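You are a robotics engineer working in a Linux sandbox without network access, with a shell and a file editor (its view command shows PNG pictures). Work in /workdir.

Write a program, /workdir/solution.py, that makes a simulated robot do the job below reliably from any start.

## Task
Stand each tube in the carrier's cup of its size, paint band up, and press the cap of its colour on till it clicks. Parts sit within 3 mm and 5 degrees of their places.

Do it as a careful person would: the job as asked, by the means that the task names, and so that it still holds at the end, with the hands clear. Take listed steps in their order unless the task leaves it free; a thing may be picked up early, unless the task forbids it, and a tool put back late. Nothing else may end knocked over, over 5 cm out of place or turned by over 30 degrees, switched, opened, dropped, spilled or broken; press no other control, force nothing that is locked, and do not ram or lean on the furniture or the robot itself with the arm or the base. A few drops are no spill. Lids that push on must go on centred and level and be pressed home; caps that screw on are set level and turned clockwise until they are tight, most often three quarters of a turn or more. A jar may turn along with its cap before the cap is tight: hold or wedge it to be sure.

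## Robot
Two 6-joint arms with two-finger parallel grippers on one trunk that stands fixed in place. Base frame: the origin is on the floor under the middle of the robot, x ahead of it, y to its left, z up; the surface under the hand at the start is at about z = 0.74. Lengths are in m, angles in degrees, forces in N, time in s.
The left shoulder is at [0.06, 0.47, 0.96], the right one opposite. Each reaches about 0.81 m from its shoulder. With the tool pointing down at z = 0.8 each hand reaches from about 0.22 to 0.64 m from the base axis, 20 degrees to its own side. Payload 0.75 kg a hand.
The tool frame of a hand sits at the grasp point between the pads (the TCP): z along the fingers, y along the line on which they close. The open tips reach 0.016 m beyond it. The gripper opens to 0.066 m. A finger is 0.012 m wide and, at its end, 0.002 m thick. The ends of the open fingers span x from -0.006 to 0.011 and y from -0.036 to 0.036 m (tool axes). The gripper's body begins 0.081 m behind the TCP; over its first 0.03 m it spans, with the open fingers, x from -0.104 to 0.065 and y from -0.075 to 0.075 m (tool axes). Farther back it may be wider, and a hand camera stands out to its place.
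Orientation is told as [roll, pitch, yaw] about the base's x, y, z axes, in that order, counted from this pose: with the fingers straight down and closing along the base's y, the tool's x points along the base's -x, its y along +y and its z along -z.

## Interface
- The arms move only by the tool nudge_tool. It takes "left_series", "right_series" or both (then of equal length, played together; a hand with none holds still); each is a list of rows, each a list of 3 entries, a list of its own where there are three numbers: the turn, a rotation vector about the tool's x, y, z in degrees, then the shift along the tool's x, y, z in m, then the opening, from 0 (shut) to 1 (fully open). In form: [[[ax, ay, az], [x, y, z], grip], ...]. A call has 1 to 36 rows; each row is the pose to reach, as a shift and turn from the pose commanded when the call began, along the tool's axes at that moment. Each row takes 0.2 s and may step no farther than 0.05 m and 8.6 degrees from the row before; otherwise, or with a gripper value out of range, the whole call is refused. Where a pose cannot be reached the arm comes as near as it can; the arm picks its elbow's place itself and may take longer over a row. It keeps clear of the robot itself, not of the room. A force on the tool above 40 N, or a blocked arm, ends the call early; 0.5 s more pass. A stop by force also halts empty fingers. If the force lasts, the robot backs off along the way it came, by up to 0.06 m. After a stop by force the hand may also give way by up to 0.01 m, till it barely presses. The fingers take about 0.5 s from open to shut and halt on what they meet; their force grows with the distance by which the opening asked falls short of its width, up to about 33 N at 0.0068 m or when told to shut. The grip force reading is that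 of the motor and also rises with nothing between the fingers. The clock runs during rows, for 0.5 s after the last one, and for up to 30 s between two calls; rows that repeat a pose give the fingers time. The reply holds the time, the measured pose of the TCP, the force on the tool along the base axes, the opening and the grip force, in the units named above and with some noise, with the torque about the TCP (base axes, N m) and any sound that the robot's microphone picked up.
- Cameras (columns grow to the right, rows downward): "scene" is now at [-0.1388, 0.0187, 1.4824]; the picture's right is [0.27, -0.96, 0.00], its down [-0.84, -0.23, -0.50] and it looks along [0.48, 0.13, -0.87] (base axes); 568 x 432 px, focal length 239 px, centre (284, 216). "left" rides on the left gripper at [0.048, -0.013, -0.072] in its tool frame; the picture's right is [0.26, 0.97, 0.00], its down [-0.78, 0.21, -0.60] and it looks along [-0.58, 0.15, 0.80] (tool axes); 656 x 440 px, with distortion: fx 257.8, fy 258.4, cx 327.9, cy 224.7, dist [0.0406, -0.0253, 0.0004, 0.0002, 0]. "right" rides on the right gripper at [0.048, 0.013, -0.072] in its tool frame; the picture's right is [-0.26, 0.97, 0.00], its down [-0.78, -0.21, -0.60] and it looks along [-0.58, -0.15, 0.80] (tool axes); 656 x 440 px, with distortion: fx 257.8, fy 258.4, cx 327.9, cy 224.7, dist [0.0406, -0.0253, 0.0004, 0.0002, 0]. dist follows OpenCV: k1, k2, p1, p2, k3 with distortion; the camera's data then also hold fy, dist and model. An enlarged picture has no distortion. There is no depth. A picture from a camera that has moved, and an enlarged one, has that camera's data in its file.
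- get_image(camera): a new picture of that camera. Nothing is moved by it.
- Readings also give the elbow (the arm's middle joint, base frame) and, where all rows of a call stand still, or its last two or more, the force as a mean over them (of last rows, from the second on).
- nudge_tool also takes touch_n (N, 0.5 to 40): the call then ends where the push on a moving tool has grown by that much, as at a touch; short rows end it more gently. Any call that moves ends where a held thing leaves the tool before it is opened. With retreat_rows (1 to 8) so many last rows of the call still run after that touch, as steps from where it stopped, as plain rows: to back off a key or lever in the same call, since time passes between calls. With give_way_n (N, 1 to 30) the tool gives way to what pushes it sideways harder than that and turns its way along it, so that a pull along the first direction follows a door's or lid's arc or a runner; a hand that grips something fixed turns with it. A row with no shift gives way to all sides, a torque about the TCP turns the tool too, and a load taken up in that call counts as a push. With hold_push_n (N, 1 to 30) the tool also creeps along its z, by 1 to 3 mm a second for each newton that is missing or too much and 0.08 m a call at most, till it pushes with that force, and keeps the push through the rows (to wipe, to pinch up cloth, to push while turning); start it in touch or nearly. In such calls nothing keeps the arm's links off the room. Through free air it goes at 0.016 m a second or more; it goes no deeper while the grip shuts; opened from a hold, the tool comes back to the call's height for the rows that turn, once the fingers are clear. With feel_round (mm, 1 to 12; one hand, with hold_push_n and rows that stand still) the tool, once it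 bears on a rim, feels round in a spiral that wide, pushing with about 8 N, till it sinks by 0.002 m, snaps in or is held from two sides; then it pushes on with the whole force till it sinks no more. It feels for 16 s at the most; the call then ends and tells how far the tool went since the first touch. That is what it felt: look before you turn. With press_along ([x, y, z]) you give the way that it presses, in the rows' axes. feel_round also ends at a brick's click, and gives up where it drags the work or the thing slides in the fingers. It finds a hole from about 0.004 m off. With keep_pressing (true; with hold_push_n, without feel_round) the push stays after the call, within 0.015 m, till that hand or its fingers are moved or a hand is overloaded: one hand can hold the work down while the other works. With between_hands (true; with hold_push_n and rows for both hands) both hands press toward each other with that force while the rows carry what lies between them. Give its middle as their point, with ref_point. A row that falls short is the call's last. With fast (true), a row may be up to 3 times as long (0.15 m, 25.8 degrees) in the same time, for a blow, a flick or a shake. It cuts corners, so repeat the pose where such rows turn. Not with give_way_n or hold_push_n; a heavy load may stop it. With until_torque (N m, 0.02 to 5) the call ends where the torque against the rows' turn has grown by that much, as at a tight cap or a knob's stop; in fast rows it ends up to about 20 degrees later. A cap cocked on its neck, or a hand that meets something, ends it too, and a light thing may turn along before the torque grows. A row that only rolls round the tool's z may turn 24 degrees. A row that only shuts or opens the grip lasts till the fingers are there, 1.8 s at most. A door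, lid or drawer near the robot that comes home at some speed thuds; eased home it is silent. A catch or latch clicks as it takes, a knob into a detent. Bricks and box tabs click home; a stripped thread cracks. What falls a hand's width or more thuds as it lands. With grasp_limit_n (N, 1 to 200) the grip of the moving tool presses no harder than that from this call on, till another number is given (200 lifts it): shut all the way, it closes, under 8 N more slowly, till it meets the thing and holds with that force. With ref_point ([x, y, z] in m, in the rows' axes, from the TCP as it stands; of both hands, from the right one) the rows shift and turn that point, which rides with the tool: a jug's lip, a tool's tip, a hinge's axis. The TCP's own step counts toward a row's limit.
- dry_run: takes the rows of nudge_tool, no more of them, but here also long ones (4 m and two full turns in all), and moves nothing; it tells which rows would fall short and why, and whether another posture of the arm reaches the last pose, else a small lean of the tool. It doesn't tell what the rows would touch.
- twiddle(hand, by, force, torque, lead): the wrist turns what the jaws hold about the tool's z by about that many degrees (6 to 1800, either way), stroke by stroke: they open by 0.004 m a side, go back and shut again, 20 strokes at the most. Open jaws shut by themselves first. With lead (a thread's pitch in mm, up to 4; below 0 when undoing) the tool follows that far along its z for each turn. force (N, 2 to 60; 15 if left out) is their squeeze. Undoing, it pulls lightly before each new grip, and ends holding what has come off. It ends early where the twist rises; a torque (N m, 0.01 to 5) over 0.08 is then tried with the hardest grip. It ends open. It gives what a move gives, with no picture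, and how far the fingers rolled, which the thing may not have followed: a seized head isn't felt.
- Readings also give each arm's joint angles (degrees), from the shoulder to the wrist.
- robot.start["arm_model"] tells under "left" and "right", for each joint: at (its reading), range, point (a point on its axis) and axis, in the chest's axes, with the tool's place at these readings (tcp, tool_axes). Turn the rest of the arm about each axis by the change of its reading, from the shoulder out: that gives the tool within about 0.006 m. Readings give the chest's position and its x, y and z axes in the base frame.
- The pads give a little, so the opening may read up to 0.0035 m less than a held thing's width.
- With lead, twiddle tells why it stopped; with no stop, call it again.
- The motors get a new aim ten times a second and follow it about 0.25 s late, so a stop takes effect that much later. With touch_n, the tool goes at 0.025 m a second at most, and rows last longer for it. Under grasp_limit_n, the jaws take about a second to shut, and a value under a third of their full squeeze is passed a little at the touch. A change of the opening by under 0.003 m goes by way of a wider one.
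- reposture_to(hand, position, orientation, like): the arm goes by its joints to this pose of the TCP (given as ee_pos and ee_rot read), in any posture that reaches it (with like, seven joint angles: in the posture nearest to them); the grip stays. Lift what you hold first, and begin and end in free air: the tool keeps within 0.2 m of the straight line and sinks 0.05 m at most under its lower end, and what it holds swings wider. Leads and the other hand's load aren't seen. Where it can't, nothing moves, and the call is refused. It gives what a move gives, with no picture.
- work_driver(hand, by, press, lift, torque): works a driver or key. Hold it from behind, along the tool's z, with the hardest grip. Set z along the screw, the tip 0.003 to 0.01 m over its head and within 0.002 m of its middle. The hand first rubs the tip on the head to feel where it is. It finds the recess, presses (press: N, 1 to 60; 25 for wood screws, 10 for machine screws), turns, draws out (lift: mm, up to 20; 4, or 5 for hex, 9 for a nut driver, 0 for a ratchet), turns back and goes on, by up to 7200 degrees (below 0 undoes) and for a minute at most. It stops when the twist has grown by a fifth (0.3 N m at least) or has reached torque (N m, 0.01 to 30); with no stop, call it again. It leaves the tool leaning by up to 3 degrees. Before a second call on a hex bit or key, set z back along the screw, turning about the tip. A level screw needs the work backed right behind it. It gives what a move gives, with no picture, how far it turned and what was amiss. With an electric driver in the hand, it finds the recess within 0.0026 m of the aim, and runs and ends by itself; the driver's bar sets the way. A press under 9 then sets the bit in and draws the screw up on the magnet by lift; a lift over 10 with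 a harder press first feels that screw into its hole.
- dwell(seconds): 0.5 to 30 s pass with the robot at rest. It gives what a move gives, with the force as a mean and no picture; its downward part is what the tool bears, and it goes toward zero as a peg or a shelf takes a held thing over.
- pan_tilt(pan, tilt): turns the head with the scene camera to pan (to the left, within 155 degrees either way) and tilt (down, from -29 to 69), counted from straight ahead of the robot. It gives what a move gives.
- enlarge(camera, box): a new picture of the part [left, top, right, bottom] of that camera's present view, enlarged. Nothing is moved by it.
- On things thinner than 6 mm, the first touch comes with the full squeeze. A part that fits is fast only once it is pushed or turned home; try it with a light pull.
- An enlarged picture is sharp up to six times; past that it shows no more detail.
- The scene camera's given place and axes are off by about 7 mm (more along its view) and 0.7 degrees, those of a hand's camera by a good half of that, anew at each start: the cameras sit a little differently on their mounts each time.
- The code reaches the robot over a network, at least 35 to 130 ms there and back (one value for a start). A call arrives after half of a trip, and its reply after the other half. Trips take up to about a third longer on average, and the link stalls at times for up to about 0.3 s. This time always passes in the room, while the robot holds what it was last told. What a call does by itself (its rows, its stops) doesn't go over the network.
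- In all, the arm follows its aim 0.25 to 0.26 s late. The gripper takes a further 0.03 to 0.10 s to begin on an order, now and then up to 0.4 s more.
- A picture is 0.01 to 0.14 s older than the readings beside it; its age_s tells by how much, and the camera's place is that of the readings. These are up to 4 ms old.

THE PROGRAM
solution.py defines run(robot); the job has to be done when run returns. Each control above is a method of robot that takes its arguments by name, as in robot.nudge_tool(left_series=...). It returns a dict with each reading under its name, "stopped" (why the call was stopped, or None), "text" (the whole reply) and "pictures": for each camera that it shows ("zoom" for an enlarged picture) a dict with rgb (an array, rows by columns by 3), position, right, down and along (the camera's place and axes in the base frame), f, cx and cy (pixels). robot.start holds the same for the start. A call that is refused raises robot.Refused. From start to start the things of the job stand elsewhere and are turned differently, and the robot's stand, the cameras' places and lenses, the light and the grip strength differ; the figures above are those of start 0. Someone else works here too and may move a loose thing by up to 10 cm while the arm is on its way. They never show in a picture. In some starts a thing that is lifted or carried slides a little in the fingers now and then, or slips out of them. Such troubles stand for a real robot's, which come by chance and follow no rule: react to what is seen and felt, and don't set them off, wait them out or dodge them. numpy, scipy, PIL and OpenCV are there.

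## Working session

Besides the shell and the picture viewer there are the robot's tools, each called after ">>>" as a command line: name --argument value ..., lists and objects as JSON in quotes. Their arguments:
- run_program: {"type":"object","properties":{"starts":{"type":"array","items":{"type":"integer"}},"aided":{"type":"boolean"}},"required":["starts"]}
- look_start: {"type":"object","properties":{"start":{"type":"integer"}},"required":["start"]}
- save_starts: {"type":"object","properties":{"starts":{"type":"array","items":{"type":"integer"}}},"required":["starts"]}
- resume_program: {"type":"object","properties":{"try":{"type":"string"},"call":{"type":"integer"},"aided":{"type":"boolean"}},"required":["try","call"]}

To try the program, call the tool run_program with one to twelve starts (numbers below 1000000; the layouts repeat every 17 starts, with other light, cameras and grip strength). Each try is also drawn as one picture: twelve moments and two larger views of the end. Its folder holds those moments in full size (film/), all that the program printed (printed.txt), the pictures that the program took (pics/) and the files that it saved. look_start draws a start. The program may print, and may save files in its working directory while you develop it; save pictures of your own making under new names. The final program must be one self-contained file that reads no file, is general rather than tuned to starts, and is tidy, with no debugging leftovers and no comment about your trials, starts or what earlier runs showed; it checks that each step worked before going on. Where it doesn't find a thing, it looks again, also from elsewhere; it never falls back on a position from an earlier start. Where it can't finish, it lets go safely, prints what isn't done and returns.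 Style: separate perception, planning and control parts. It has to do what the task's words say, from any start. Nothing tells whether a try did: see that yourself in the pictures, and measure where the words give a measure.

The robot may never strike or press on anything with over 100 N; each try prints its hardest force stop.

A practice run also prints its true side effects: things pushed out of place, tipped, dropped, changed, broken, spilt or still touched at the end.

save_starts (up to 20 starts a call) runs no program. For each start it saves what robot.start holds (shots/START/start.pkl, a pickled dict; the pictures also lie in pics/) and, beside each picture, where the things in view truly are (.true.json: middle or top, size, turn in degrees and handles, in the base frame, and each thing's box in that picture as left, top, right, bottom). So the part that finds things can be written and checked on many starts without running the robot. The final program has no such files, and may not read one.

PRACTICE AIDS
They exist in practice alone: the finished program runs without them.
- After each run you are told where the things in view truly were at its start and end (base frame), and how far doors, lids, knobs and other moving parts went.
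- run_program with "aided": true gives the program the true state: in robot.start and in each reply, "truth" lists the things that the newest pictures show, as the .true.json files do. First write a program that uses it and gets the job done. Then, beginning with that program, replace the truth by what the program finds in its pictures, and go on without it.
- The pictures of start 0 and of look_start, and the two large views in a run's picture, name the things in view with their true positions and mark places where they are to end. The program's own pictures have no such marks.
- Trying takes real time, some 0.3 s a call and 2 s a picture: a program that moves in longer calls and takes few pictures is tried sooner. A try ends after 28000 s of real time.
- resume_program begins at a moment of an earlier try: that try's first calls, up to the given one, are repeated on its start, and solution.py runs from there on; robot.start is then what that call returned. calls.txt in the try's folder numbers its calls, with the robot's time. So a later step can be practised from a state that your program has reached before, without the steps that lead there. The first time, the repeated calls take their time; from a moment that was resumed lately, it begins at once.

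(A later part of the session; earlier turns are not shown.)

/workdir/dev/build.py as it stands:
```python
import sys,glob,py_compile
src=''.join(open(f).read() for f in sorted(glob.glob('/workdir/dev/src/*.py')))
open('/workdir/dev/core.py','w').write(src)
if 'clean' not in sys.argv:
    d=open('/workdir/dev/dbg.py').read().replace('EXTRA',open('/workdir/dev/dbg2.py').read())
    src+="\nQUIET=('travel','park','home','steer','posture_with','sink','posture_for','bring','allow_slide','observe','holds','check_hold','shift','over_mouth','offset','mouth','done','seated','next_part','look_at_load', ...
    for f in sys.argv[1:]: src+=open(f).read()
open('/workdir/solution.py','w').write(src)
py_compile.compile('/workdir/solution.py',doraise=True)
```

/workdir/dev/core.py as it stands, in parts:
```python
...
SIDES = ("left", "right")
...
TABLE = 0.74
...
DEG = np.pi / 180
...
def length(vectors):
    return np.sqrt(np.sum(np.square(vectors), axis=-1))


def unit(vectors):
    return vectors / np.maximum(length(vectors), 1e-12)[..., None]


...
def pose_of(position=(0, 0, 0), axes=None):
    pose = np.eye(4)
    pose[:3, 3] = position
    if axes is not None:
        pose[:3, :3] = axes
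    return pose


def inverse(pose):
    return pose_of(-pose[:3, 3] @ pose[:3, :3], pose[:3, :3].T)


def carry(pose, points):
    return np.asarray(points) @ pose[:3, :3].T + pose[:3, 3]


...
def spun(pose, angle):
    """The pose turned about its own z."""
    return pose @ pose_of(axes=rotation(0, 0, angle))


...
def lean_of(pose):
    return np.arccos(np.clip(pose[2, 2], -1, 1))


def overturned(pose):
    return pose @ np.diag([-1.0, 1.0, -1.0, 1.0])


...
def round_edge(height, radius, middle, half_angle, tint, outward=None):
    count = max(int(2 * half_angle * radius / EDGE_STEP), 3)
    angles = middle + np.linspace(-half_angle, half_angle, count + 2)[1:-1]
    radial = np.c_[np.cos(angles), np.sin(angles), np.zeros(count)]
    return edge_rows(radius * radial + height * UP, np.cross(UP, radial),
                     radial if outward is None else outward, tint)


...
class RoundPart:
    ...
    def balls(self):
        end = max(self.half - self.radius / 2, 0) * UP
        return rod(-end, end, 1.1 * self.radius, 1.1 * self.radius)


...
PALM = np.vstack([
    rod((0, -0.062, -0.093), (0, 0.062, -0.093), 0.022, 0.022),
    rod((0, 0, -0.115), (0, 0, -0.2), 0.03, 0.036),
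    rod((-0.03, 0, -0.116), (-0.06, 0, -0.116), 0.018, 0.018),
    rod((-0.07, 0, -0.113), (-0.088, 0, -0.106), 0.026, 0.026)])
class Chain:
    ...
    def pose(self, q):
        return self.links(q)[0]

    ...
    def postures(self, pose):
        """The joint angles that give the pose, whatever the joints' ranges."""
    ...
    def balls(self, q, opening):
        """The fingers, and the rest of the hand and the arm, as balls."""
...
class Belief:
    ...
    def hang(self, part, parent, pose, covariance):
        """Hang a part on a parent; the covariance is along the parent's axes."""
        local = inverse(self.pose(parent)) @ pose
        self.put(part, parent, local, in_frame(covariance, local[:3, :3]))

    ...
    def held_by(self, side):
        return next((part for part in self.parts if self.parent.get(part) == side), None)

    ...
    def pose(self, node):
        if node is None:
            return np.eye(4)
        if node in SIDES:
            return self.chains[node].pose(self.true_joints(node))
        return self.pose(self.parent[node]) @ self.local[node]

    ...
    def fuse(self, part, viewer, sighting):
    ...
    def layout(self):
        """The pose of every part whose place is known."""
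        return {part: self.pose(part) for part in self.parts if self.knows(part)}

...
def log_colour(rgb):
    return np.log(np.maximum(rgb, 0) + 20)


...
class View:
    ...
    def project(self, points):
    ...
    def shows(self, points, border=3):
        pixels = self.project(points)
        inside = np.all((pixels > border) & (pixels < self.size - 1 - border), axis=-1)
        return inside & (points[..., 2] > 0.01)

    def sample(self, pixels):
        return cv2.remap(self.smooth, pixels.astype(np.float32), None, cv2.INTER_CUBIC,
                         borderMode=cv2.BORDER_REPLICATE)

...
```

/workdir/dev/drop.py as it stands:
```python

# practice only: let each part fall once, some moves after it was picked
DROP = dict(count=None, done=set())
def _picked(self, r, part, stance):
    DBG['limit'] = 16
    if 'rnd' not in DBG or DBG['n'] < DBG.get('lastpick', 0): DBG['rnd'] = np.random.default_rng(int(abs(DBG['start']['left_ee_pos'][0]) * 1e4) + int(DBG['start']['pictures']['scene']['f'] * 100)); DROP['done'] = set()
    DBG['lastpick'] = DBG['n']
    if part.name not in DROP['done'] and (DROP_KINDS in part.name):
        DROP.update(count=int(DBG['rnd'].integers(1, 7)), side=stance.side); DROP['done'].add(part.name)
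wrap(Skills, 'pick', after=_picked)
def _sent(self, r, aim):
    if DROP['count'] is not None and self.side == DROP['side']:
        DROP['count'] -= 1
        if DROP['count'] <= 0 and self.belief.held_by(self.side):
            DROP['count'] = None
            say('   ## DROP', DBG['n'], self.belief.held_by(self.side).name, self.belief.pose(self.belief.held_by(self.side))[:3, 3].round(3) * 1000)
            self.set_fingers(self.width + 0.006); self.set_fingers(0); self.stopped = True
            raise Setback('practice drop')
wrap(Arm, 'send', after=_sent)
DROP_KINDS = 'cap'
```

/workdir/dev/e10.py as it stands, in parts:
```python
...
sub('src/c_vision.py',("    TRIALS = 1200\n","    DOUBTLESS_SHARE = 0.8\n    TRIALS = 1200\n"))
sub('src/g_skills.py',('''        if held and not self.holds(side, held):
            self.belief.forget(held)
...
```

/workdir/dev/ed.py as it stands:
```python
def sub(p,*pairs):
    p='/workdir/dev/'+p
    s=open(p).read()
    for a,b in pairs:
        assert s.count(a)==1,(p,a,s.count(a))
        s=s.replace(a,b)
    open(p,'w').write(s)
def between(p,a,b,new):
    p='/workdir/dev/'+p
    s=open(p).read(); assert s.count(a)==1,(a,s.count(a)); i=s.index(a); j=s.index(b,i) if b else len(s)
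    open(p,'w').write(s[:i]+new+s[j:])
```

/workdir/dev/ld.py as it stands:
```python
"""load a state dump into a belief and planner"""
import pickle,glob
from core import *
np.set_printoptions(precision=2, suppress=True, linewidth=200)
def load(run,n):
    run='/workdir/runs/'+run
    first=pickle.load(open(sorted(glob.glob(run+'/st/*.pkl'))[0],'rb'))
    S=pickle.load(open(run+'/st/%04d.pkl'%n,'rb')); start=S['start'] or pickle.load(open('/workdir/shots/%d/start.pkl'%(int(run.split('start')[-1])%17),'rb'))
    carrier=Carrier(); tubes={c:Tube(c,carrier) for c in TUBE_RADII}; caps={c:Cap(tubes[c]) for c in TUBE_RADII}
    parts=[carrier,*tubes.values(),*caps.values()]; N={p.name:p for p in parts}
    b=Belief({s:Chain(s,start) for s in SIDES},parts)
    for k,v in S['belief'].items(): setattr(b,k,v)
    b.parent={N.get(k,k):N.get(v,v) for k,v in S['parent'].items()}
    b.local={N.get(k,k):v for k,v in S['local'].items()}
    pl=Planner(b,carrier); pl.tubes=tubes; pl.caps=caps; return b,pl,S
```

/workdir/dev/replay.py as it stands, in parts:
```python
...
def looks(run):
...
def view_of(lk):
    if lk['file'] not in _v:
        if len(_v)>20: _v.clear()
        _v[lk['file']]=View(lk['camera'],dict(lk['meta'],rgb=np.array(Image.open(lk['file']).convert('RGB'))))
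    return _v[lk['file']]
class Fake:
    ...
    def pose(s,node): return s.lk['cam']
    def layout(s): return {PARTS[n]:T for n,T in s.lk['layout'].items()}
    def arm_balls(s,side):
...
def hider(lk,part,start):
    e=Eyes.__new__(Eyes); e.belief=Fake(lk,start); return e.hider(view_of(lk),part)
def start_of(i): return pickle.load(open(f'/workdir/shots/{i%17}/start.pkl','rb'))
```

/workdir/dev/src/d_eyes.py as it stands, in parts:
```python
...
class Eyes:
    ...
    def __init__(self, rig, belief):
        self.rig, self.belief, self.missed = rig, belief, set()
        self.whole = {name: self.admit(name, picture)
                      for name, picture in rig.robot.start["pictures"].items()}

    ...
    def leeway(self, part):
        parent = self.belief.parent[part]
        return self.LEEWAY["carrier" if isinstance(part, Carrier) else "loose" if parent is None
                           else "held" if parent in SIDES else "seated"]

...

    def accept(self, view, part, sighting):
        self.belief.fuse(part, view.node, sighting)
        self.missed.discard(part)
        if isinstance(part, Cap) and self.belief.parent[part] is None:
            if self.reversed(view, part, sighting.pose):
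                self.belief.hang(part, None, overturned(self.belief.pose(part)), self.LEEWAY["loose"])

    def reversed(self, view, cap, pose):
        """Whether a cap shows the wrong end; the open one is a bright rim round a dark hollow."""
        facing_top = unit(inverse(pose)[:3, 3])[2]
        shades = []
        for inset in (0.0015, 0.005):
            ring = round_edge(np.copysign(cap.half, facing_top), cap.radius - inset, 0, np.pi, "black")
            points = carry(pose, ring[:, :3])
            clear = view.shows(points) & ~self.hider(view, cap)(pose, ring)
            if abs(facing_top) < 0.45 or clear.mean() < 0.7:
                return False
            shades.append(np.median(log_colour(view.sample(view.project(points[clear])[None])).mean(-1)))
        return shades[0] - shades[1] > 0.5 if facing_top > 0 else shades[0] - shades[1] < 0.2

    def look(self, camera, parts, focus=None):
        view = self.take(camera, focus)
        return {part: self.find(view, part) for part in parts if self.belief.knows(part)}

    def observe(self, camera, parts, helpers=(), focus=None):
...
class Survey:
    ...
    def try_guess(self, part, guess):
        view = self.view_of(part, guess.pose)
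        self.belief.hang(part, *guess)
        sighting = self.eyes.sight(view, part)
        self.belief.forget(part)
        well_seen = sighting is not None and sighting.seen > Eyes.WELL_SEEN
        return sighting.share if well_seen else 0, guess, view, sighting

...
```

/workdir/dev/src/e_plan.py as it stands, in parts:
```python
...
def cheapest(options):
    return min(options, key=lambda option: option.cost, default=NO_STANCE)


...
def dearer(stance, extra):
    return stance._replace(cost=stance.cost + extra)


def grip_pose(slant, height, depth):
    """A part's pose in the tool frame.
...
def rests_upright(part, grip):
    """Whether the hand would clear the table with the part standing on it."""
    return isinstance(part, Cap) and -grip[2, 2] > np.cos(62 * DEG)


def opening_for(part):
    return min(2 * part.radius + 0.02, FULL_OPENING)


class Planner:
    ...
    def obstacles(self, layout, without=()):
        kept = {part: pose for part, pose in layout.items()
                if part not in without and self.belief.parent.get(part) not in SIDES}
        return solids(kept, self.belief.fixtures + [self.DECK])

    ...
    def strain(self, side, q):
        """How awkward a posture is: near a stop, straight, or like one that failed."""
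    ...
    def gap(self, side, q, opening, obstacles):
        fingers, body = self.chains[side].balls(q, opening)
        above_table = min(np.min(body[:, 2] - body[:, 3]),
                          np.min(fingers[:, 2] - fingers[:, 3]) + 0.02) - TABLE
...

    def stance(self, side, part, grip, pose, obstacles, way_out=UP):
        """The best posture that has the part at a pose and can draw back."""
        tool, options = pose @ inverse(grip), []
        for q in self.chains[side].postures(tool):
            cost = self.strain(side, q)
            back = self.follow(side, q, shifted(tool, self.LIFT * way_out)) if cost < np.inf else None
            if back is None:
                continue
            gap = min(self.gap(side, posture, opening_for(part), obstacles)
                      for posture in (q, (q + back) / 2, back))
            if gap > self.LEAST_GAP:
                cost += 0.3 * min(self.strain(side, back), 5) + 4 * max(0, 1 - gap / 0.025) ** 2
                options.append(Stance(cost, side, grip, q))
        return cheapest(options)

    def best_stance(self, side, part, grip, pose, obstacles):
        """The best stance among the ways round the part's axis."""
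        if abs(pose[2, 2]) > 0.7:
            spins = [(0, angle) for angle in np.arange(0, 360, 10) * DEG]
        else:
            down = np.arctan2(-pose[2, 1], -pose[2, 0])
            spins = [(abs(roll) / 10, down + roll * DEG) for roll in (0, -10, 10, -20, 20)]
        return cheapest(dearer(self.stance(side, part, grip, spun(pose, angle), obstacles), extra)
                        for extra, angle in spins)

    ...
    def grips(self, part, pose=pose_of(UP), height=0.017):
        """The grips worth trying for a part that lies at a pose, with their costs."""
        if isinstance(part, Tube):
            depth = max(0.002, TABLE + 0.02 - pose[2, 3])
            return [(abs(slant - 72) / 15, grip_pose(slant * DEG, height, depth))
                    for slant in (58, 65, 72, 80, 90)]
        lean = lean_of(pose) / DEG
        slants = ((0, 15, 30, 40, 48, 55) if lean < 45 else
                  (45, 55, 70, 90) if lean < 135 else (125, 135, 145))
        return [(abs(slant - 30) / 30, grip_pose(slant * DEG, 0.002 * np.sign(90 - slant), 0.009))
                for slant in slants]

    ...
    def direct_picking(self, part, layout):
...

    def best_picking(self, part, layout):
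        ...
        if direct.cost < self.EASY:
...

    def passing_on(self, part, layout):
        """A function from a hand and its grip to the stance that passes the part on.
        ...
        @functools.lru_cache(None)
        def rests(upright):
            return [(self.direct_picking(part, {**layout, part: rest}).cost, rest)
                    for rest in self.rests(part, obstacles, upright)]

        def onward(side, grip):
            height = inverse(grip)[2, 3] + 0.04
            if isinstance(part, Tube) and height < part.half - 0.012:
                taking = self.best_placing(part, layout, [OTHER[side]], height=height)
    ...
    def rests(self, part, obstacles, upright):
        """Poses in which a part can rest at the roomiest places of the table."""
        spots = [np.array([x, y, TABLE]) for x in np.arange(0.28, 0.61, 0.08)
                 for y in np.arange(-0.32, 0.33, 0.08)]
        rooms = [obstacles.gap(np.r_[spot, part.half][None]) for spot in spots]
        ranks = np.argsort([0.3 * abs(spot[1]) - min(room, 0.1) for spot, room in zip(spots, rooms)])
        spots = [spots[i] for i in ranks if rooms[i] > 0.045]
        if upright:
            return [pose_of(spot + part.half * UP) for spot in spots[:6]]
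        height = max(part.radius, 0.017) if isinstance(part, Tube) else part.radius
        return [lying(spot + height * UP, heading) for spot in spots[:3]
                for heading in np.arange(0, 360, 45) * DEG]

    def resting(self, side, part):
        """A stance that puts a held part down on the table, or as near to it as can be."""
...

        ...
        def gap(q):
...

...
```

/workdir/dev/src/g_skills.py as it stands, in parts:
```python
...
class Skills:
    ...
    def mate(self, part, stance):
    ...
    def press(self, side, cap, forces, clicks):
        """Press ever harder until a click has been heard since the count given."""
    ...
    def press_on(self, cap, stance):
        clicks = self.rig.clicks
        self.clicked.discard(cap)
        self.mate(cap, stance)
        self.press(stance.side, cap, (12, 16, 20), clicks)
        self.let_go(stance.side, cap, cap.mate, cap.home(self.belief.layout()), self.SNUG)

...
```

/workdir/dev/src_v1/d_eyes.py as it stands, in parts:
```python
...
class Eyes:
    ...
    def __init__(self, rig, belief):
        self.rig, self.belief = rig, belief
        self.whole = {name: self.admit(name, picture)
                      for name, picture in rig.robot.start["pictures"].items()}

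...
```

```bash
cd /workdir/dev; python3 - <<'E'
from ld import *
b,pl,S=load('025_start35',256); cap=pl.caps['green']; side='left'
ob=pl.obstacles(b.layout())
def rep(grip,rest,angle=None):
    down=np.arctan2(-rest[2,1],-rest[2,0]); out=[]
    for a in ([down] if angle is None else angle):
      tool=spun(rest,a)@inverse(grip)
      for q in pl.chains[side].postures(tool):
        if pl.strain(side,q)<np.inf:
            f,body=pl.chains[side].balls(q,opening_for(cap)); h=body[:,2]-body[:,3]-TABLE
            out.append('strain %.1f body %.1f@%d fing %.1f gap %.1f'%(pl.strain(side,q),h.min()*1000,h.argmin(),(f[:,2]-f[:,3]-TABLE).min()*1000,1000*pl.gap(side,q,opening_for(cap),ob)))
    return out
for rest in pl.rests(cap,ob,False)[:16]: print(rest[:3,3],rep(b.local[cap],rest))
print(len(PALM),pl.chains[side].body[-8:])
for sl in (125,135,140,145,150,155,160):
    g=grip_pose(sl*DEG,-0.002,0.009)
    print(sl,'pick',rep(g,overturned(pose_of((0.45,0.2,0.7503))),[0,np.pi])[:1],'lay',[x for r in pl.rests(cap,ob,False)[:8] for x in rep(g,r)][:1])
E
```

```text
[0.28 0.   0.76] []
[0.28 0.   0.76] []
[0.28 0.   0.76] []
[0.28 0.   0.76] []
[0.28 0.   0.76] []
[0.28 0.   0.76] []
[0.28 0.   0.76] []
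[0.28 0.   0.76] []
[ 0.28 -0.08  0.76] []
[ 0.28 -0.08  0.76] []
[ 0.28 -0.08  0.76] []
[ 0.28 -0.08  0.76] []
[ 0.28 -0.08  0.76] []
[ 0.28 -0.08  0.76] []
[ 0.28 -0.08  0.76] []
[ 0.28 -0.08  0.76] []
16 [[-0.04  0.   -0.12  0.02]
 [-0.06  0.   -0.12  0.02]
 [-0.07  0.   -0.11  0.03]
 [-0.09  0.   -0.11  0.03]
 [ 0.06 -0.01 -0.08  0.01]
 [ 0.05 -0.01 -0.08  0.01]
 [ 0.04 -0.01 -0.08  0.01]
 [ 0.03 -0.01 -0.08  0.01]]
125 pick ['strain 0.5 body -21.9@15 fing 5.4 gap -21.9'] lay ['strain 0.3 body 52.3@16 fing 13.1 gap -13.0']
135 pick ['strain 0.5 body 3.6@15 fing 5.1 gap -5.4'] lay ['strain 0.4 body 34.9@16 fing 13.3 gap -13.5']
140 pick ['strain 0.4 body 16.2@15 fing 5.0 gap -5.4'] lay ['strain 0.4 body 25.8@16 fing 13.4 gap -22.9']
145 pick ['strain 2.2 body 28.6@15 fing 4.9 gap -4.6'] lay ['strain 0.4 body 16.6@16 fing 13.6 gap -30.0']
150 pick ['strain 0.6 body 40.6@15 fing 4.8 gap -4.6'] lay ['strain 0.4 body 7.3@16 fing 13.8 gap -30.0']
155 pick ['strain 0.2 body 52.3@15 fing 4.8 gap -4.6'] lay ['strain 0.5 body -2.0@16 fing 14.0 gap -32.0']
160 pick ['strain 0.1 body 63.4@15 fing 4.9 gap -4.6'] lay ['strain 0.5 body -11.2@16 fing 9.5 gap -36.0']
```

```bash
cd /workdir/dev; ./fit.sh 025_start37 | head -20; grep -n -A60 "DROP.*red cap" ../runs/025_start37/out.txt | grep -E "red cap|step" | cut -c1-190 | head -50; grep -B12 "note blue cap the blue cap isn" ../runs/025_start38/out.txt | cut -c1-170;  grep -B22 "note green cap the green cap isn" ../runs/025_start40/out.txt | cut -c1-170; grep -E "DROP|search" ../runs/025_start40/out.txt | tail -8
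```

```text
025_start37
  130 yellow tube: r2(-0.6 0.7 2.8) sd0.22>(-0.9 -0.3 -5.6)
  202 yellow cap: {DROP 208 yellow cap [598. -28. 943.]} {heard 209 thud}
   !! 210 yellow cap practice drop
    [inspect]
   !! 235 yellow cap there is no way to take the yellow cap to its place
    [inspect]
   !! 254 yellow cap there is no way to take the yellow cap to its place
   
  285 red tube: r2(-0.5 -0.4 3.9) sd0.19>(-0.6 -0.4 -6.3)
  356 red cap: {DROP 362 red cap [572. -19. 925.]} {heard 363 thud}
   !! 364 red cap practice drop
    [inspect]
  407 red cap: r2(-0.4 -0.4 4.2) sd0.21>(0.3 -1.4 0.3) r7(0.8 -0.4 4.2) sd0.21>(1.5 -1.3 -0.0) r2(-0.2 0.4 4.1) sd0.23>(-0.4 -0.2 1.3) r9(0.7 0.7 3.2) sd0.25>(1.0 -0.1 0.0)
   !! 553 red cap the red cap won't go home
   
  573 red cap: r7(0.1 0.3 2.4) sd0.17>(0.3 0.3 1.6) r6(-0.3 -0.2 0.5) sd0.17>(0.4 -1.5 0.5) r2(-0.2 -0.0 5.2) sd0.16>(0.4 -0.9 0.9) {heard 707 thud} {STOP 708 reposture_to stopped (left hand): the held thing left the tool; the commanded pose is now the measured one}
   !! 708 red cap the left arm was stopped: stopped (left hand): the held thing left the tool; the commanded pose is now
   
  749 blue tube: r2(-0.1 0.0 3.4) sd0.19>(-0.5 -0.3 -5.4)
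287:   ## DROP 362 red cap [572. -19. 925.]
289-364 [286s cpu 41] note red cap practice drop
300-   search red cap True [600.68  19.7  755.6 ] err [ 5.68 -2.3  -8.4 ] tilt 90/90.6
301-     374 scene red cap found n 46 share 0.96 sur 0.4 innov [-0.12 -0.06  0.13] err [ 5.57 -2.34 -8.3 ] tilt 90/90.9
304-381 [298s cpu 46] advance red cap
305-381 [298s cpu 46] fetch red cap
306-381 [298s cpu 46] inspect red cap
311-     386 left red cap found n 66 share 0.98 sur 4.0 innov [-7.24 -0.38  7.38] err [-1.64 -2.68 -1.05] tilt 90/90.9
314-386 [303s cpu 46] pick red cap 
315-386 [303s cpu 46] grasp red cap  
316-     395 left red cap found n 62 share 0.82 sur 0.9 innov [-1.53 -0.26  0.39] err [-1.78 -2.58 -0.91] tilt 90/90.7
317-      step 396 miss [-0.01 -0.12  0.73] turn [ 0.03 -0.08  0.13] F [-0.4, -0.3, 2.1]
318-     398 left red cap found n 62 share 0.87 sur 1.2 innov [-0.02 -0.18  1.52] err [-1.9  -2.6  -0.73] tilt 90/90.7
319-      step 399 miss [-1.29  1.16 -2.  ] turn [ 0.23  0.28 -0.09] F [-6.7, 4.5, 2.1]
320-     401 left red cap found n 62 share 0.87 sur 0.6 innov [-0.23 -0.11  0.7 ] err [-1.95 -2.61 -0.66] tilt 90/90.7
321-      step 402 miss [-0.13  0.33  1.07] turn [0.03 0.1  0.01] F [-6.2, 3.6, 4.2]
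322-     407 left red cap found n 43 share 0.82 sur 0.7 innov [ 0.4  -0.07  0.34] err [-2.62 -2.22  0.69] tilt 90/90.5
323-407 [314s cpu 47] advance red cap
324-407 [314s cpu 47] deliver left red cap
325-407 [314s cpu 47] press_on red cap 
326-407 [314s cpu 47] mate red cap 
327-407 [314s cpu 47] take_places red cap 
329-     419 left red cap found n 26 share 0.85 sur 0.7 innov [ 0.25 -0.21  0.65] err [-2.92 -1.48 -0.35] tilt 180/1.4
331-     420 right red cap found n 52 share 0.67 sur 1.0 innov [ 0.96 -0.41 -0.39] err [-2.05 -1.66 -0.83] tilt 180/0.2
334-421 [326s cpu 48] hover left red cap 
337-     425 left red cap found n 24 share 0.92 sur 0.5 innov [-0.09  0.07  0.04] err [-2.36 -1.82 -0.11] tilt 180/0.1
339-     426 right red cap found n 52 share 0.75 sur 0.7 innov [-0.02 -0.17 -0.05] err [-2.28 -1.87 -0.31] tilt 180/0.5
344-     431 left red cap found n 25 share 0.76 sur 0.6 innov [ 0.08 -0.07  0.1 ] err [-2.25 -2.67 -1.1 ] tilt 179/0.5
346-     432 right red cap found n 52 share 0.67 sur 0.4 innov [-0.08 -0.06  0.15] err [-2.3  -2.61 -0.08] tilt 179/0.2
423 [334s cpu 36] advance blue cap
423 [334s cpu 36] fetch blue cap
423 [335s cpu 36] pick blue cap 
429 [338s cpu 36] grasp blue cap  
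     443 right blue cap found n 64 share 0.84 sur 1.6 innov [-1.48  2.27 -1.25] err [ 3.39 -2.65  0.32] tilt 0/0.1
      step 444 miss [ 0.32 -0.14  0.82] turn [-0.03 -0.01  0.11] F [0.0, 0.1, 1.5]
     446 right blue cap found n 73 share 0.90 sur 0.6 innov [0.17 0.04 0.04] err [ 3.49 -2.56  0.32] tilt 0/0.1
   ## MOVED 447 blue cap [0.503, -0.446, 0.75] -> [0.51, -0.46, 0.753] 114.0 8
      step 447 miss [ 0.87 -0.1   3.97] turn [-0.22 -0.27 -0.02] F [-4.3, -1.0, 5.0]
      poor 449 right blue cap seen 1.00 share 0.03 surprise 0.2
      poor 449 right blue cap seen 0.89 share 0.37 surprise 1.7
     449 right blue cap missing WIDE n 65 share 0.37 sur 1.7 innov [  7.45 -12.07   3.69] err [-3.51 11.44 -3.68] tilt 11/0.1
449 [349s cpu 37] note blue cap the blue cap isn't seen where it was
309 [365s cpu 112] survey
     313 scene carrier found n 470 share 0.90 sur 0.3 innov [-0.66 -0.07  0.9 ] err [ 7.26 -2.7   0.52] tilt 0/0.2
     314 scene yellow tube found n 212 share 0.82 sur 0.3 innov [ 0.35  0.06 -0.22] err [ 9.86 -0.9   0.21] tilt 90/90.2
     313 scene red tube found n 236 share 0.87 sur 0.6 innov [ 0.21  0.04 -0.27] err [ 8.81 -1.65 -0.27] tilt 90/90.0
     314 scene blue tube found n 260 share 0.80 sur 0.6 innov [ 0.22  0.13 -0.27] err [10.67 -0.35 -0.12] tilt 90/89.6
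     315 scene green tube found n 219 share 0.91 sur 0.4 innov [-0.16 -0.04  0.15] err [ 6.97 -3.12  0.52] tilt 0/0.6
     316 scene yellow cap found n 58 share 0.78 sur 0.2 innov [-0.03  0.02 -0.04] err [ 4.99 -2.65 -0.16] tilt 0/0.2
     316 scene red cap found n 65 share 0.98 sur 0.2 innov [-0.02 -0.02  0.06] err [ 5.74 -2.84  0.39] tilt 0/0.1
     317 scene blue cap found n 73 share 0.97 sur 0.1 innov [ 0.06  0.   -0.07] err [ 3.96 -5.01  0.25] tilt 0/0.1
317 [380s cpu 121] advance green cap
317 [380s cpu 121] put_away left green cap
317 [380s cpu 121] set_down green cap 
     325 left green cap found n 56 share 0.95 sur 0.2 innov [ 0.6  -0.2   0.37] err [ 7.43 -0.69 -0.89] tilt 90/90.0
     328 left green cap found n 53 share 0.94 sur 0.8 innov [ 0.06  0.07 -0.1 ] err [ 7.26 -0.27 -0.93] tilt 90/90.6
     331 left green cap found n 54 share 0.98 sur 0.7 innov [-0.22 -0.13 -0.06] err [ 8.07 -0.69 -0.52] tilt 89/90.2
332 [398s cpu 121] let_go left green cap   
      poor 337 left green cap seen 1.00 share 0.07 surprise 0.4
      poor 337 left green cap seen 1.00 share 0.31 surprise 4.4
     337 left green cap missing WIDE n 81 share 0.31 sur 4.4 innov [ 30.53 -27.37 -17.82] err [-34.   39.   24.5] tilt 90/90.0
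      poor 338 scene green cap seen 0.46 share 0.00 surprise 0.0
      poor 338 scene green cap seen 0.62 share 0.76 surprise 5.8
     338 scene green cap missing WIDE n 50 share 0.76 sur 5.8 innov [ 24.16 -38.31   2.9 ] err [-34.   39.   24.5] tilt 90/90.0
338 [401s cpu 122] note green cap the green cap isn't seen where it was
   ## DROP 204 green cap [508.   7. 973.]
   search green cap True [480.84 114.08 750.29] err [ 8.84 -2.92 -0.71] tilt 180/180.0
   search green cap True [320.76 -41.61 760.26] err [ 6.76 -2.61 -0.74] tilt 90/89.6
   ## DROP 455 blue cap [ 476. -315.  814.]
   search blue cap True [ 490.78 -385.22  750.3 ] err [ 4.78 -6.22 -0.7 ] tilt 180/180.0
   ## DROP 615 red cap [401. -41. 871.]
   search red cap True [ 477.59 -237.82  750.3 ] err [ 5.59 -4.82 -0.7 ] tilt 180/180.0
   ## DROP 770 yellow cap [ 313. -129.  811.]
```

```bash
cd /workdir/dev; cat > t22.py <<'E'
"""hollow statistic for held caps seen by the own camera, and lying ones"""
import sys
from replay import *
import collections
D=collections.defaultdict(list)
for run in sum([glob.glob('/workdir/runs/%s*'%a) for a in sys.argv[1:]],[]):
    start=start_of(int(run.split('start')[-1]))
    for lk in looks(run):
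        if lk['part'].endswith('cap') and lk['result']=='found' and 'file' in lk and lk['camera'] in SIDES and lk['parents'][lk['part']] in (None,lk['camera']):
            cap=PARTS[lk['part']]; T=lk['sighting'][0]; v=view_of(lk); f=unit(inverse(T)[:3,3])[2]
            hid=hider(lk,cap,start); sh=[]; cl=[]
            for inset in (0.0015,0.005):
                ring=round_edge(np.copysign(cap.half,f),cap.radius-inset,0,np.pi,'black'); P=carry(T,ring[:,:3]); c=v.shows(P)&~hid(T,ring); cl.append(c.mean())
                if c.any(): sh.append(np.median(log_colour(v.sample(v.project(P[c])[None])).mean(-1)))
            if min(cl)<0.4: continue
            lean=lean_of(lk['layout'][lk['part']])/DEG; tilt=lk['truth'][lk['part']]['tilt']
            if abs(lean-90)<20: kind='lying'
            else: kind='open' if (f>0)==(abs(lean-tilt)>90) else 'closed'
            D[kind,'held' if lk['parents'][lk['part']] else 'free',int(abs(f)*5)/5].append((sh[0]-sh[1],lk['n'],run[-11:],round(min(cl),2)))
for k in sorted(D):
    a=np.array([x[0] for x in D[k]]); print(k,len(a),np.percentile(a,[0,5,50,95,100]), max(D[k])[1:], min(D[k])[1:])
E
python3 t22.py 023 024 025
```

```text
Traceback (most recent call last):
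  File "/workdir/dev/t22.py", line 11, in <module>
    hid=hider(lk,cap,start); sh=[]; cl=[]
  File "/workdir/dev/replay.py", line 30, in hider
    e=Eyes.__new__(Eyes); e.belief=Fake(lk,start); return e.hider(view_of(lk),part)
                                                          ~~~~~~~^^^^^^^^^^^^^^^^^^
  File "/workdir/dev/core.py", line 858, in hider
    well_placed = belief.held_by(side) and view.node[1] != side
                  ^^^^^^^^^^^^^^
AttributeError: 'Fake' object has no attribute 'held_by'
```

```bash
cd /workdir/dev; python3 - <<'E'
from ed import *
sub('replay.py',("    def layout(s):","    def held_by(s,side): return next((n for n,p in s.lk['parents'].items() if p==side),None)\n    def layout(s):"))
E
time python3 t22.py 023 024 025
```

```text
('closed', 'free', 0.0) 1 [0.03 0.03 0.03 0.03 0.03] (56, '025_start40', np.float64(0.4)) (56, '025_start40', np.float64(0.4))
('closed', 'free', 0.2) 29 [-0.11 -0.09 -0.    0.1   0.18] (39, '023_start34', np.float64(1.0)) (243, '024_start36', np.float64(1.0))
('closed', 'free', 0.4) 107 [-0.23 -0.07  0.04  0.15  0.36] (35, '023_start34', np.float64(0.81)) (447, '025_start40', np.float64(1.0))
('closed', 'free', 0.6) 128 [-0.2  -0.09  0.01  0.11  0.21] (37, '023_start31', np.float64(1.0)) (174, '023_start30', np.float64(1.0))
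('closed', 'free', 0.8) 87 [-0.06 -0.04  0.    0.05  0.08] (315, '024_start36', np.float64(1.0)) (72, '023_start30', np.float64(0.71))
('closed', 'held', 0.0) 18 [-0.5  -0.49 -0.25 -0.06 -0.03] (837, '023_start35', np.float64(0.86)) (331, '024_start37', np.float64(0.81))
('closed', 'held', 0.2) 61 [-0.85 -0.47 -0.25  0.1   0.11] (506, '023_start34', np.float64(0.81)) (453, '025_start40', np.float64(0.82))
('closed', 'held', 0.4) 117 [-0.37 -0.32 -0.13  0.05  0.14] (615, '023_start33', np.float64(0.84)) (282, '023_start33', np.float64(0.67))
('lying', 'free', 0.0) 3 [-0.01 -0.01  0.02  0.03  0.03] (398, '025_start37', np.float64(0.93)) (401, '025_start37', np.float64(1.0))
('lying', 'free', 0.2) 3 [0.53 0.54 0.57 0.63 0.64] (386, '025_start37', np.float64(1.0)) (653, '025_start40', np.float64(1.0))
('lying', 'held', 0.0) 1 [-0.03 -0.03 -0.03 -0.03 -0.03] (407, '025_start37', np.float64(0.77)) (407, '025_start37', np.float64(0.77))
('lying', 'held', 0.8) 3 [0.45 0.46 0.5  0.52 0.52] (328, '025_start40', np.float64(0.97)) (331, '025_start40', np.float64(0.97))
('open', 'free', 0.2) 1 [0.99 0.99 0.99 0.99 0.99] (467, '024_start35', np.float64(1.0)) (467, '024_start35', np.float64(1.0))
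('open', 'free', 0.4) 1 [1.28 1.28 1.28 1.28 1.28] (464, '024_start35', np.float64(1.0)) (464, '024_start35', np.float64(1.0))
('open', 'free', 0.6) 5 [0.95 0.96 0.99 1.25 1.32] (461, '024_start35', np.float64(1.0)) (646, '024_start37', np.float64(1.0))
('open', 'free', 0.8) 24 [0.51 0.56 0.65 0.97 1.02] (653, '024_start36', np.float64(1.0)) (250, '025_start35', np.float64(1.0))
('open', 'held', 0.0) 23 [-0.3  -0.18 -0.01  0.29  0.33] (543, '024_start35', np.float64(0.86)) (419, '025_start37', np.float64(0.77))
('open', 'held', 0.2) 136 [-0.38 -0.25 -0.09  0.51  0.87] (690, '025_start37', np.float64(0.67)) (1229, '024_start35', np.float64(0.94))
('open', 'held', 0.4) 84 [0.8  0.9  0.96 1.07 1.09] (872, '024_start37', np.float64(0.86)) (1326, '024_start37', np.float64(0.82))
('open', 'held', 0.6) 3 [1.02 1.02 1.03 1.05 1.05] (1197, '024_start37', np.float64(0.86)) (1238, '024_start37', np.float64(0.88))
('open', 'held', 0.8) 4 [0.49 0.5  0.52 0.73 0.77] (241, '025_start40', np.float64(0.95)) (256, '025_start35', np.float64(0.95))
real	0m50.922s
user	0m45.448s
sys	0m2.329s
```

```bash
cd /workdir/dev; python3 - <<'E'
from ed import *
between('src/d_eyes.py',"    def accept(self, view, part, sighting):","    def look(self, camera",'''    def accept(self, view, part, sighting):
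        self.belief.fuse(part, view.node, sighting)
        self.missed.discard(part)
        if part in self.either_way:
            self.tell_ends(view, part, sighting.pose)

    def tell_ends(self, view, cap, pose):
        """Settle which way round a cap is: its open end is a bright rim round a dark hollow."""
        facing_top, shades = unit(inverse(pose)[:3, 3])[2], []
        for inset in (0.0015, 0.005):
            ring = round_edge(np.copysign(cap.half, facing_top), cap.radius - inset, 0, np.pi, "black")
            points = carry(pose, ring[:, :3])
            clear = view.shows(points) & ~self.hider(view, cap)(pose, ring)
            if abs(facing_top) < 0.4 or clear.mean() < 0.6:
                return
            shades.append(np.median(log_colour(view.sample(view.project(points[clear])[None])).mean(-1)))
        hollowness = shades[0] - shades[1] - 0.35
        if abs(hollowness) > 0.1:
            self.either_way.discard(cap)
            if hollowness * facing_top > 0:
                self.belief.hang(cap, self.belief.parent[cap], overturned(self.belief.pose(cap)),
                                 self.leeway(cap))

''')
sub('src/d_eyes.py',
("""        self.rig, self.belief, self.missed = rig, belief, set()
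""","""        self.rig, self.belief = rig, belief
        self.missed, self.either_way = set(), set()
"""),
("""                self.belief.hang(part, *guess)
                self.eyes.accept(""","""                self.belief.hang(part, *guess)
                self.eyes.either_way.discard(part)
                if isinstance(part, Cap) and guess.parent is None:
                    self.eyes.either_way.add(part)
                self.eyes.accept("""))
sub('src/g_skills.py',("""        self.mate(cap, stance)
        self.press(""","""        self.mate(cap, stance)
        self.eyes.either_way.discard(cap)
        self.press("""))
sub('src/e_plan.py',
("""        ranks = np.argsort([0.3 * abs(spot[1]) - min(room, 0.1) for spot, room in zip(spots, rooms)])
""","""        ranks = np.argsort([0.3 * length(spot[:2] - (0.42, 0)) - min(room, 0.1)
                            for spot, room in zip(spots, rooms)])
"""),
("for spot in spots[:3]","for spot in spots[:6]"),
("(125, 135, 145))","(138, 144, 150))"),
("""        def rests(upright):
            return [(self.direct_picking(part, {**layout, part: rest}).cost, rest)
                    for rest in self.rests(part, obstacles, upright)]
""","""        def rests(upright):
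            return self.rests(part, obstacles, upright)

        @functools.lru_cache(None)
        def from_rest(upright, index):
            return self.direct_picking(part, {**layout, part: rests(upright)[index]}).cost
"""),
("""            return cheapest(
                dearer(self.best_stance(side, part, grip, rest, obstacles), self.DETOUR + cost)
                for cost, rest in rests(rests_upright(part, grip)) if cost < np.inf)
""","""            upright = rests_upright(part, grip)
            stances = [self.best_stance(side, part, grip, rest, obstacles) for rest in rests(upright)]
            return cheapest(dearer(stance, self.DETOUR + from_rest(upright, index))
                            for index, stance in enumerate(stances) if stance.cost < self.EASY)
"""))
E
python3 build.py drop.py; python3 - <<'E'
from ld import *
import time
for run,n,col in (('025_start35',256,'green'),('025_start37',872,'blue'),('025_start38',533,'blue'),('025_start40',241,'green')):
    b,pl,S=load(run,n); cap=pl.caps[col]; side=b.parent[cap]; t=time.time()
    st=pl.passing_on(cap,b.layout())(side,b.local[cap]); print(run,st.cost,None if st.q is None else b.chains[side].pose(st.q)[:3,3],pl.resting(side,cap).cost,time.time()-t)
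import os
for col in ('green','blue','red','yellow'):
    n=sorted(os.listdir('/workdir/runs/025_start40/st'))[-1]; b,pl,S=load('025_start40',int(n[:4])); cap=pl.caps[col]
    if b.parent[cap] is None:
        t=time.time(); st=pl.best_picking(cap,b.layout()); print(col,b.pose(cap)[:3,3],lean_of(b.pose(cap))/DEG,st.cost,st.side,time.time()-t)
E
```

```text
025_start35 inf None inf 0.049655914306640625
025_start37 inf None inf 0.0773932933807373
025_start38 inf None inf 0.09482693672180176
025_start40 12.524808331239122 [ 0.43 -0.07  0.77] 5.3213118319425705 0.5298066139221191
green [ 0.32 -0.04  0.76] 89.14380238856488 2.279690428114852 right 0.14399003982543945
blue [ 0.49 -0.39  0.75] 179.6051238684632 11.610421269564812 right 2.8512401580810547
red [ 0.48 -0.24  0.75] 179.84083232479014 12.047146503706156 right 5.351564168930054
```

```bash
cd /workdir/dev; python3 - <<'E'
from ld import *
b,pl,S=load('025_start35',256); cap=pl.caps['green']; side='left'
ob=pl.obstacles(b.layout()); grip=b.local[cap]
print(grip, grip_pose(145*DEG,-0.002,0.009))
for rest in pl.rests(cap,ob,False)[:48:3]:
    down=np.arctan2(-rest[2,1],-rest[2,0]); tool=spun(rest,down)@inverse(grip)
    print(rest[:3,3],'fingers',tool[:3,2],[ (q/DEG).round() for q in pl.chains[side].postures(tool)])
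E
```

```text
[[-0.81 -0.13 -0.57  0.  ]
 [ 0.16 -0.99  0.    0.  ]
 [-0.57 -0.09  0.82  0.01]
 [ 0.    0.    0.    1.  ]] [[ 0.82  0.   -0.57  0.  ]
 [ 0.    1.    0.    0.  ]
 [ 0.57  0.    0.82  0.01]
 [ 0.    0.    0.    1.  ]]
[0.28 0.   0.76] fingers [ 0.82 -0.09  0.57] [array([  84.,   90.,   59., -119.,  113.,  -44.]), array([  84.,   90.,   59.,   61., -113.,  136.])]
[0.28 0.   0.76] fingers [-0.52  0.64  0.57] []
[0.28 0.   0.76] fingers [-0.09 -0.82  0.57] [array([ 51.,  84.,  81., 141., 113.,   1.]), array([  51.,   84.,   81.,  -39., -113., -179.])]
[0.36 0.16 0.76] fingers [0.64 0.52 0.57] [array([ 68.,  90.,  60., -95., 128., -48.]), array([  68.,   90.,   60.,   85., -128.,  132.])]
[0.36 0.16 0.76] fingers [-0.82  0.09  0.57] []
[0.36 0.16 0.76] fingers [ 0.52 -0.64  0.57] [array([ 42.,  83., 106., 170., 133., -13.]), array([  42.,   83.,  106.,  -10., -133.,  167.])]
[ 0.28 -0.08  0.76] fingers [0.09 0.82 0.57] []
[ 0.28 -0.08  0.76] fingers [-0.64 -0.52  0.57] []
[0.28 0.08 0.76] fingers [ 0.82 -0.09  0.57] [array([  82.,   84.,   83., -112.,  120.,  -26.]), array([  82.,   84.,   83.,   68., -120.,  154.])]
[0.28 0.08 0.76] fingers [-0.52  0.64  0.57] []
[0.28 0.08 0.76] fingers [-0.09 -0.82  0.57] [array([ 43.,  82.,  94., 128., 122.,  -8.]), array([  43.,   82.,   94.,  -52., -122.,  172.])]
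[ 0.28 -0.16  0.76] fingers [0.64 0.52 0.57] []
[ 0.28 -0.16  0.76] fingers [-0.82  0.09  0.57] []
[ 0.28 -0.16  0.76] fingers [ 0.52 -0.64  0.57] [array([  77.,  103.,   27., -158.,   78.,  -31.]), array([ 77., 103.,  27.,  22., -78., 149.])]
[0.28 0.16 0.76] fingers [0.09 0.82 0.57] []
[0.28 0.16 0.76] fingers [-0.64 -0.52  0.57] [array([ 30.,  86.,  74.,  84., 129.,  14.]), array([  30.,   86.,   74.,  -96., -129., -166.])]
```

```bash
cd /workdir/dev; python3 - <<'E'
from ed import *
sub('src/e_plan.py',
("""            down = np.arctan2(-pose[2, 1], -pose[2, 0])
""","""            down = np.arctan2(-pose[2, 1], -pose[2, 0]) - np.arctan2(grip[2, 1], grip[2, 0])
"""))
E
python3 build.py drop.py; python3 - <<'E'
from ld import *
import time
for run,n,col in (('025_start35',256,'green'),('025_start37',872,'blue'),('025_start38',533,'blue'),('025_start40',241,'green')):
    b,pl,S=load(run,n); cap=pl.caps[col]; side=b.parent[cap]; t=time.time()
    st=pl.passing_on(cap,b.layout())(side,b.local[cap]); print(run,st.cost,None if st.q is None else b.chains[side].pose(st.q)[:3,3],pl.resting(side,cap).cost,time.time()-t)
import os
for run in ('025_start40','025_start37','025_start38'):
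  n=sorted(os.listdir('/workdir/runs/%s/st'%run))[-1]; b,pl,S=load(run,int(n[:4]))
  for col in ('green','blue','red','yellow'):
    cap=pl.caps[col]
    if b.parent.get(cap,1) is None:
        t=time.time(); st=pl.best_picking(cap,b.layout()); print(run,col,b.pose(cap)[:3,3],lean_of(b.pose(cap))/DEG,st.cost,st.side,time.time()-t)
E
python3 t14.py 10 15 2
```

```text
025_start35 7.371960469130829 [0.36 0.16 0.77] 0.5318222243250771 3.253810405731201
025_start37 8.382470720750216 [0.35 0.09 0.76] 1.3414371555596705 2.2984743118286133
025_start38 7.771488809490938 [0.35 0.01 0.77] 1.1102922565355215 2.5622811317443848
025_start40 7.531934978184527 [0.36 0.   0.77] 0.7634991387299211 1.2580883502960205
025_start40 green [ 0.32 -0.04  0.76] 89.14380238856488 2.279690428114852 right 0.13501620292663574
025_start40 blue [ 0.49 -0.39  0.75] 179.6051238684632 11.610421269564812 right 2.773411273956299
025_start40 red [ 0.48 -0.24  0.75] 179.84083232479014 12.047146503706156 right 5.250808954238892
025_start37 green [ 0.46 -0.29  0.75] 0.15496768086262777 8.380556599887177 right 5.076570510864258
025_start37 red [ 0.7  -0.18  0.75] 178.22972309534308 14.056994546070054 right 3.7951467037200928
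025_start37 yellow [ 0.76 -0.23  0.76] 21.864992556585815 inf None 0.0208895206451416
025_start38 green [ 0.76 -0.17  0.75] 166.42973102931433 inf None 0.011014938354492188
025_start38 red [ 0.31 -0.21  0.75] 0.057753221554924475 inf left 4.677077770233154
025_start38 yellow [ 0.69 -0.39  0.75] 0.11218608350125649 8.80947619015053 right 3.661341905593872
10 True 22s yt:L80(3.8)[0.0 72] yc:R30(6.0)>TL40(0.8)[0.1 52] bt:L72(1.7)[0.2 148] bc:R48(4.0)[2.9 52] rt:L72(2.3)[0.4 148] rc:R30(6.1)>TL40(1.1)[0.4 52] gt:L72(1.5)[0.4 148] gc:R40(0.8)[0.1 52]
15 True 22s yt:L80(3.2)[0.1 72] yc:R30(6.0)>TL40(0.8)[0.1 52] bt:L72(1.6)[0.1 148] bc:L40(0.8)[0.1 52] rt:L72(2.5)[0.3 148] rc:R30(6.4)>TL40(1.0)[0.4 52] gt:L72(1.5)[0.5 148] gc:R30(0.4)[0.1 52]
2 True 6s yt:L80(6.1)[2.1 71] yc:L55(6.9)[1.7 52] rt:L72(2.4)[0.4 148] rc:R48(1.5)[0.6 52] bt:L72(1.6)[0.1 148] bc:R40(0.7)[0.0 52] gt:L72(1.2)[0.1 148] gc:R30(0.3)[0.0 52]
```

>>> run_program --starts '[35,39,40,41]' --aided true

```text
start 35: the program ran to its end; ended at 923 s after 957 calls; force stops 0; side effects: none; picture: runs/026_start35/film.png
truly, at the start (base frame, m): tube carrier middle [0.524, 0.045, 0.763], turned 9.0 degrees; yellow banded tube middle [0.49, 0.392, 0.766], turned -90.0 degrees; red banded tube middle [0.49, 0.264, 0.77], turned -90.0 degrees; blue banded tube middle [0.49, 0.456, 0.773], turned -90.0 degrees; green banded tube middle [0.49, 0.328, 0.777], turned -90.0 degrees; end cap middle [0.513, -0.096, 0.75], turned -36.0 degrees; end cap middle [0.433, -0.069, 0.75], turned -14.0 degrees; end cap middle [0.423, -0.214, 0.75], turned 63.0 degrees; end cap middle [0.39, -0.149, 0.75], turned -85.0 degrees
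truly, at the end (base frame, m): tube carrier middle [0.525, 0.045, 0.763], turned 9.0 degrees; yellow banded tube middle [0.42, 0.034, 0.813], turned 39.0 degrees; red banded tube middle [0.484, 0.045, 0.813], turned -133.0 degrees; blue banded tube middle [0.553, 0.055, 0.813], turned -132.0 degrees; green banded tube middle [0.627, 0.067, 0.813], turned -143.0 degrees; end cap middle [0.456, -0.051, 0.753], turned -17.0 degrees; end cap middle [0.484, 0.045, 0.871], turned 77.0 degrees; end cap middle [0.553, 0.055, 0.871], turned -174.0 degrees; end cap middle [0.627, 0.067, 0.871], turned 142.0 degrees
Setback: practice drop
Setback: there is no way to take the green cap to its place
Setback: there is no way to take the green cap to its place
Setback: practice drop
Setback: practice drop
Setback: practice drop
Setback: there is no way to take the yellow cap to its place
Setback: there is no way to take the yellow cap to its place
Setback: there is no way to take the yellow cap to its place
Setback: there is no way to take the yellow cap to its place
Setback: there is no way to take the yellow cap to its place
Setback: there is no way to take the green cap to its place
Setback: there is no way to take the yellow cap to its place
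Setback: there is no way to take the yellow cap to its place
Setback: there is no way to take the yellow cap to its place
Not done: yellow cap

start 39: the program ran to its end; ended at 859 s after 968 calls; force stops 0; side effects: none; picture: runs/026_start39/film.png
truly, at the start (base frame, m): tube carrier middle [0.502, 0.022, 0.763], turned -31.0 degrees; yellow banded tube middle [0.34, 0.392, 0.766], turned -90.0 degrees; red banded tube middle [0.34, 0.264, 0.77], turned -90.0 degrees; blue banded tube middle [0.34, 0.456, 0.773], turned -90.0 degrees; green banded tube middle [0.34, 0.328, 0.777], turned -90.0 degrees; end cap middle [0.453, -0.182, 0.75], turned -70.0 degrees; end cap middle [0.279, -0.194, 0.75], turned -157.0 degrees; end cap middle [0.268, -0.126, 0.75], turned 115.0 degrees; end cap middle [0.304, -0.036, 0.75], turned -22.0 degrees
truly, at the end (base frame, m): tube carrier middle [0.503, 0.023, 0.763], turned -31.0 degrees; yellow banded tube middle [0.416, 0.082, 0.813], turned 36.0 degrees; red banded tube middle [0.471, 0.048, 0.813], turned -154.0 degrees; blue banded tube middle [0.531, 0.012, 0.813], turned -162.0 degrees; green banded tube middle [0.595, -0.027, 0.813], turned -152.0 degrees; end cap middle [0.416, 0.082, 0.871], turned -6.0 degrees; end cap middle [0.471, 0.048, 0.871], turned 79.0 degrees; end cap middle [0.531, 0.012, 0.871], turned 174.0 degrees; end cap middle [0.595, -0.027, 0.871], turned 167.0 degrees
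Setback: practice drop
Setback: practice drop
Setback: practice drop
Setback: practice drop
All tubes stand and all caps clicked.

start 40: the program crashed; ended at 1100 s after 1059 calls; force stops 0; side effects: ship cap yellow is still touched; picture: runs/026_start40/film.png
truly, at the start (base frame, m): tube carrier middle [0.414, 0.067, 0.763], turned -35.0 degrees; yellow banded tube middle [0.39, 0.342, 0.766], turned -90.0 degrees; red banded tube middle [0.39, 0.214, 0.77], turned -90.0 degrees; blue banded tube middle [0.39, 0.406, 0.773], turned -90.0 degrees; green banded tube middle [0.39, 0.278, 0.777], turned -90.0 degrees; end cap middle [0.271, -0.179, 0.75], turned 100.0 degrees; end cap middle [0.346, -0.147, 0.75], turned -27.0 degrees; end cap middle [0.428, -0.382, 0.75], turned 158.0 degrees; end cap middle [0.329, -0.306, 0.75], turned -39.0 degrees
truly, at the end (base frame, m): tube carrier middle [0.414, 0.067, 0.763], turned -35.0 degrees; blue banded tube middle [0.701, 0.059, 0.755], turned -51.0 degrees; green banded tube middle [0.503, 0.011, 0.813], turned -166.0 degrees; end cap middle [0.302, 0.025, 0.754], turned 59.0 degrees; end cap middle [0.385, 0.095, 0.871], turned 98.0 degrees; end cap middle [0.428, -0.382, 0.75], turned 158.0 degrees; end cap middle [0.501, 0.018, 0.883], turned -23.0 degrees
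Setback: practice drop
Setback: the left arm was stopped: stopped (left hand): the held thing left the tool; the commanded pose is now the measured one
Setback: there is no way to take the blue tube to its place
Setback: there is no way to take the blue tube to its place
Setback: practice drop
Setback: practice drop
Setback: the yellow cap isn't seen where it was
Setback: the yellow cap isn't seen where it was
Setback: the yellow cap isn't seen where it was
Setback: the yellow cap isn't seen where it was
Setback: the yellow cap isn't seen where it was
Setback: there is no way to take the blue tube to its place
Setback: there is no way to take the blue tube to its place
Setback: there is no way to take the blue tube to its place
Setback: the yellow cap isn't seen where it was
Setback: the yellow cap isn't seen where it was
Setback: the left hand doesn't hold the yellow cap
too many setbacks (practice limit)

start 41: the program ran to its end; ended at 965 s after 1002 calls; force stops 0; side effects: none; picture: runs/026_start41/film.png
truly, at the start (base frame, m): tube carrier middle [0.496, -0.014, 0.763], turned 178.0 degrees; yellow banded tube middle [0.39, 0.292, 0.766], turned -90.0 degrees; red banded tube middle [0.39, 0.164, 0.77], turned -90.0 degrees; blue banded tube middle [0.39, 0.356, 0.773], turned -90.0 degrees; green banded tube middle [0.39, 0.228, 0.777], turned -90.0 degrees; end cap middle [0.509, -0.113, 0.75], turned -153.0 degrees; end cap middle [0.463, -0.196, 0.75], turned 102.0 degrees; end cap middle [0.458, -0.294, 0.75], turned 28.0 degrees; end cap middle [0.571, -0.219, 0.75], turned -45.0 degrees
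truly, at the end (base frame, m): tube carrier middle [0.496, -0.014, 0.763], turned 178.0 degrees; yellow banded tube middle [0.6, -0.024, 0.813], turned 49.0 degrees; red banded tube middle [0.535, -0.021, 0.813], turned -155.0 degrees; blue banded tube middle [0.465, -0.019, 0.813], turned -132.0 degrees; green banded tube middle [0.39, -0.017, 0.813], turned -133.0 degrees; end cap middle [0.6, -0.024, 0.871], turned -109.0 degrees; end cap middle [0.535, -0.021, 0.871], turned 107.0 degrees; end cap middle [0.465, -0.019, 0.871], turned -160.0 degrees; end cap middle [0.39, -0.017, 0.871], turned -120.0 degrees
Setback: practice drop
Setback: the yellow cap isn't seen where it was
Setback: practice drop
Setback: the red cap isn't seen where it was
Setback: practice drop
Setback: practice drop
All tubes stand and all caps clicked.
```

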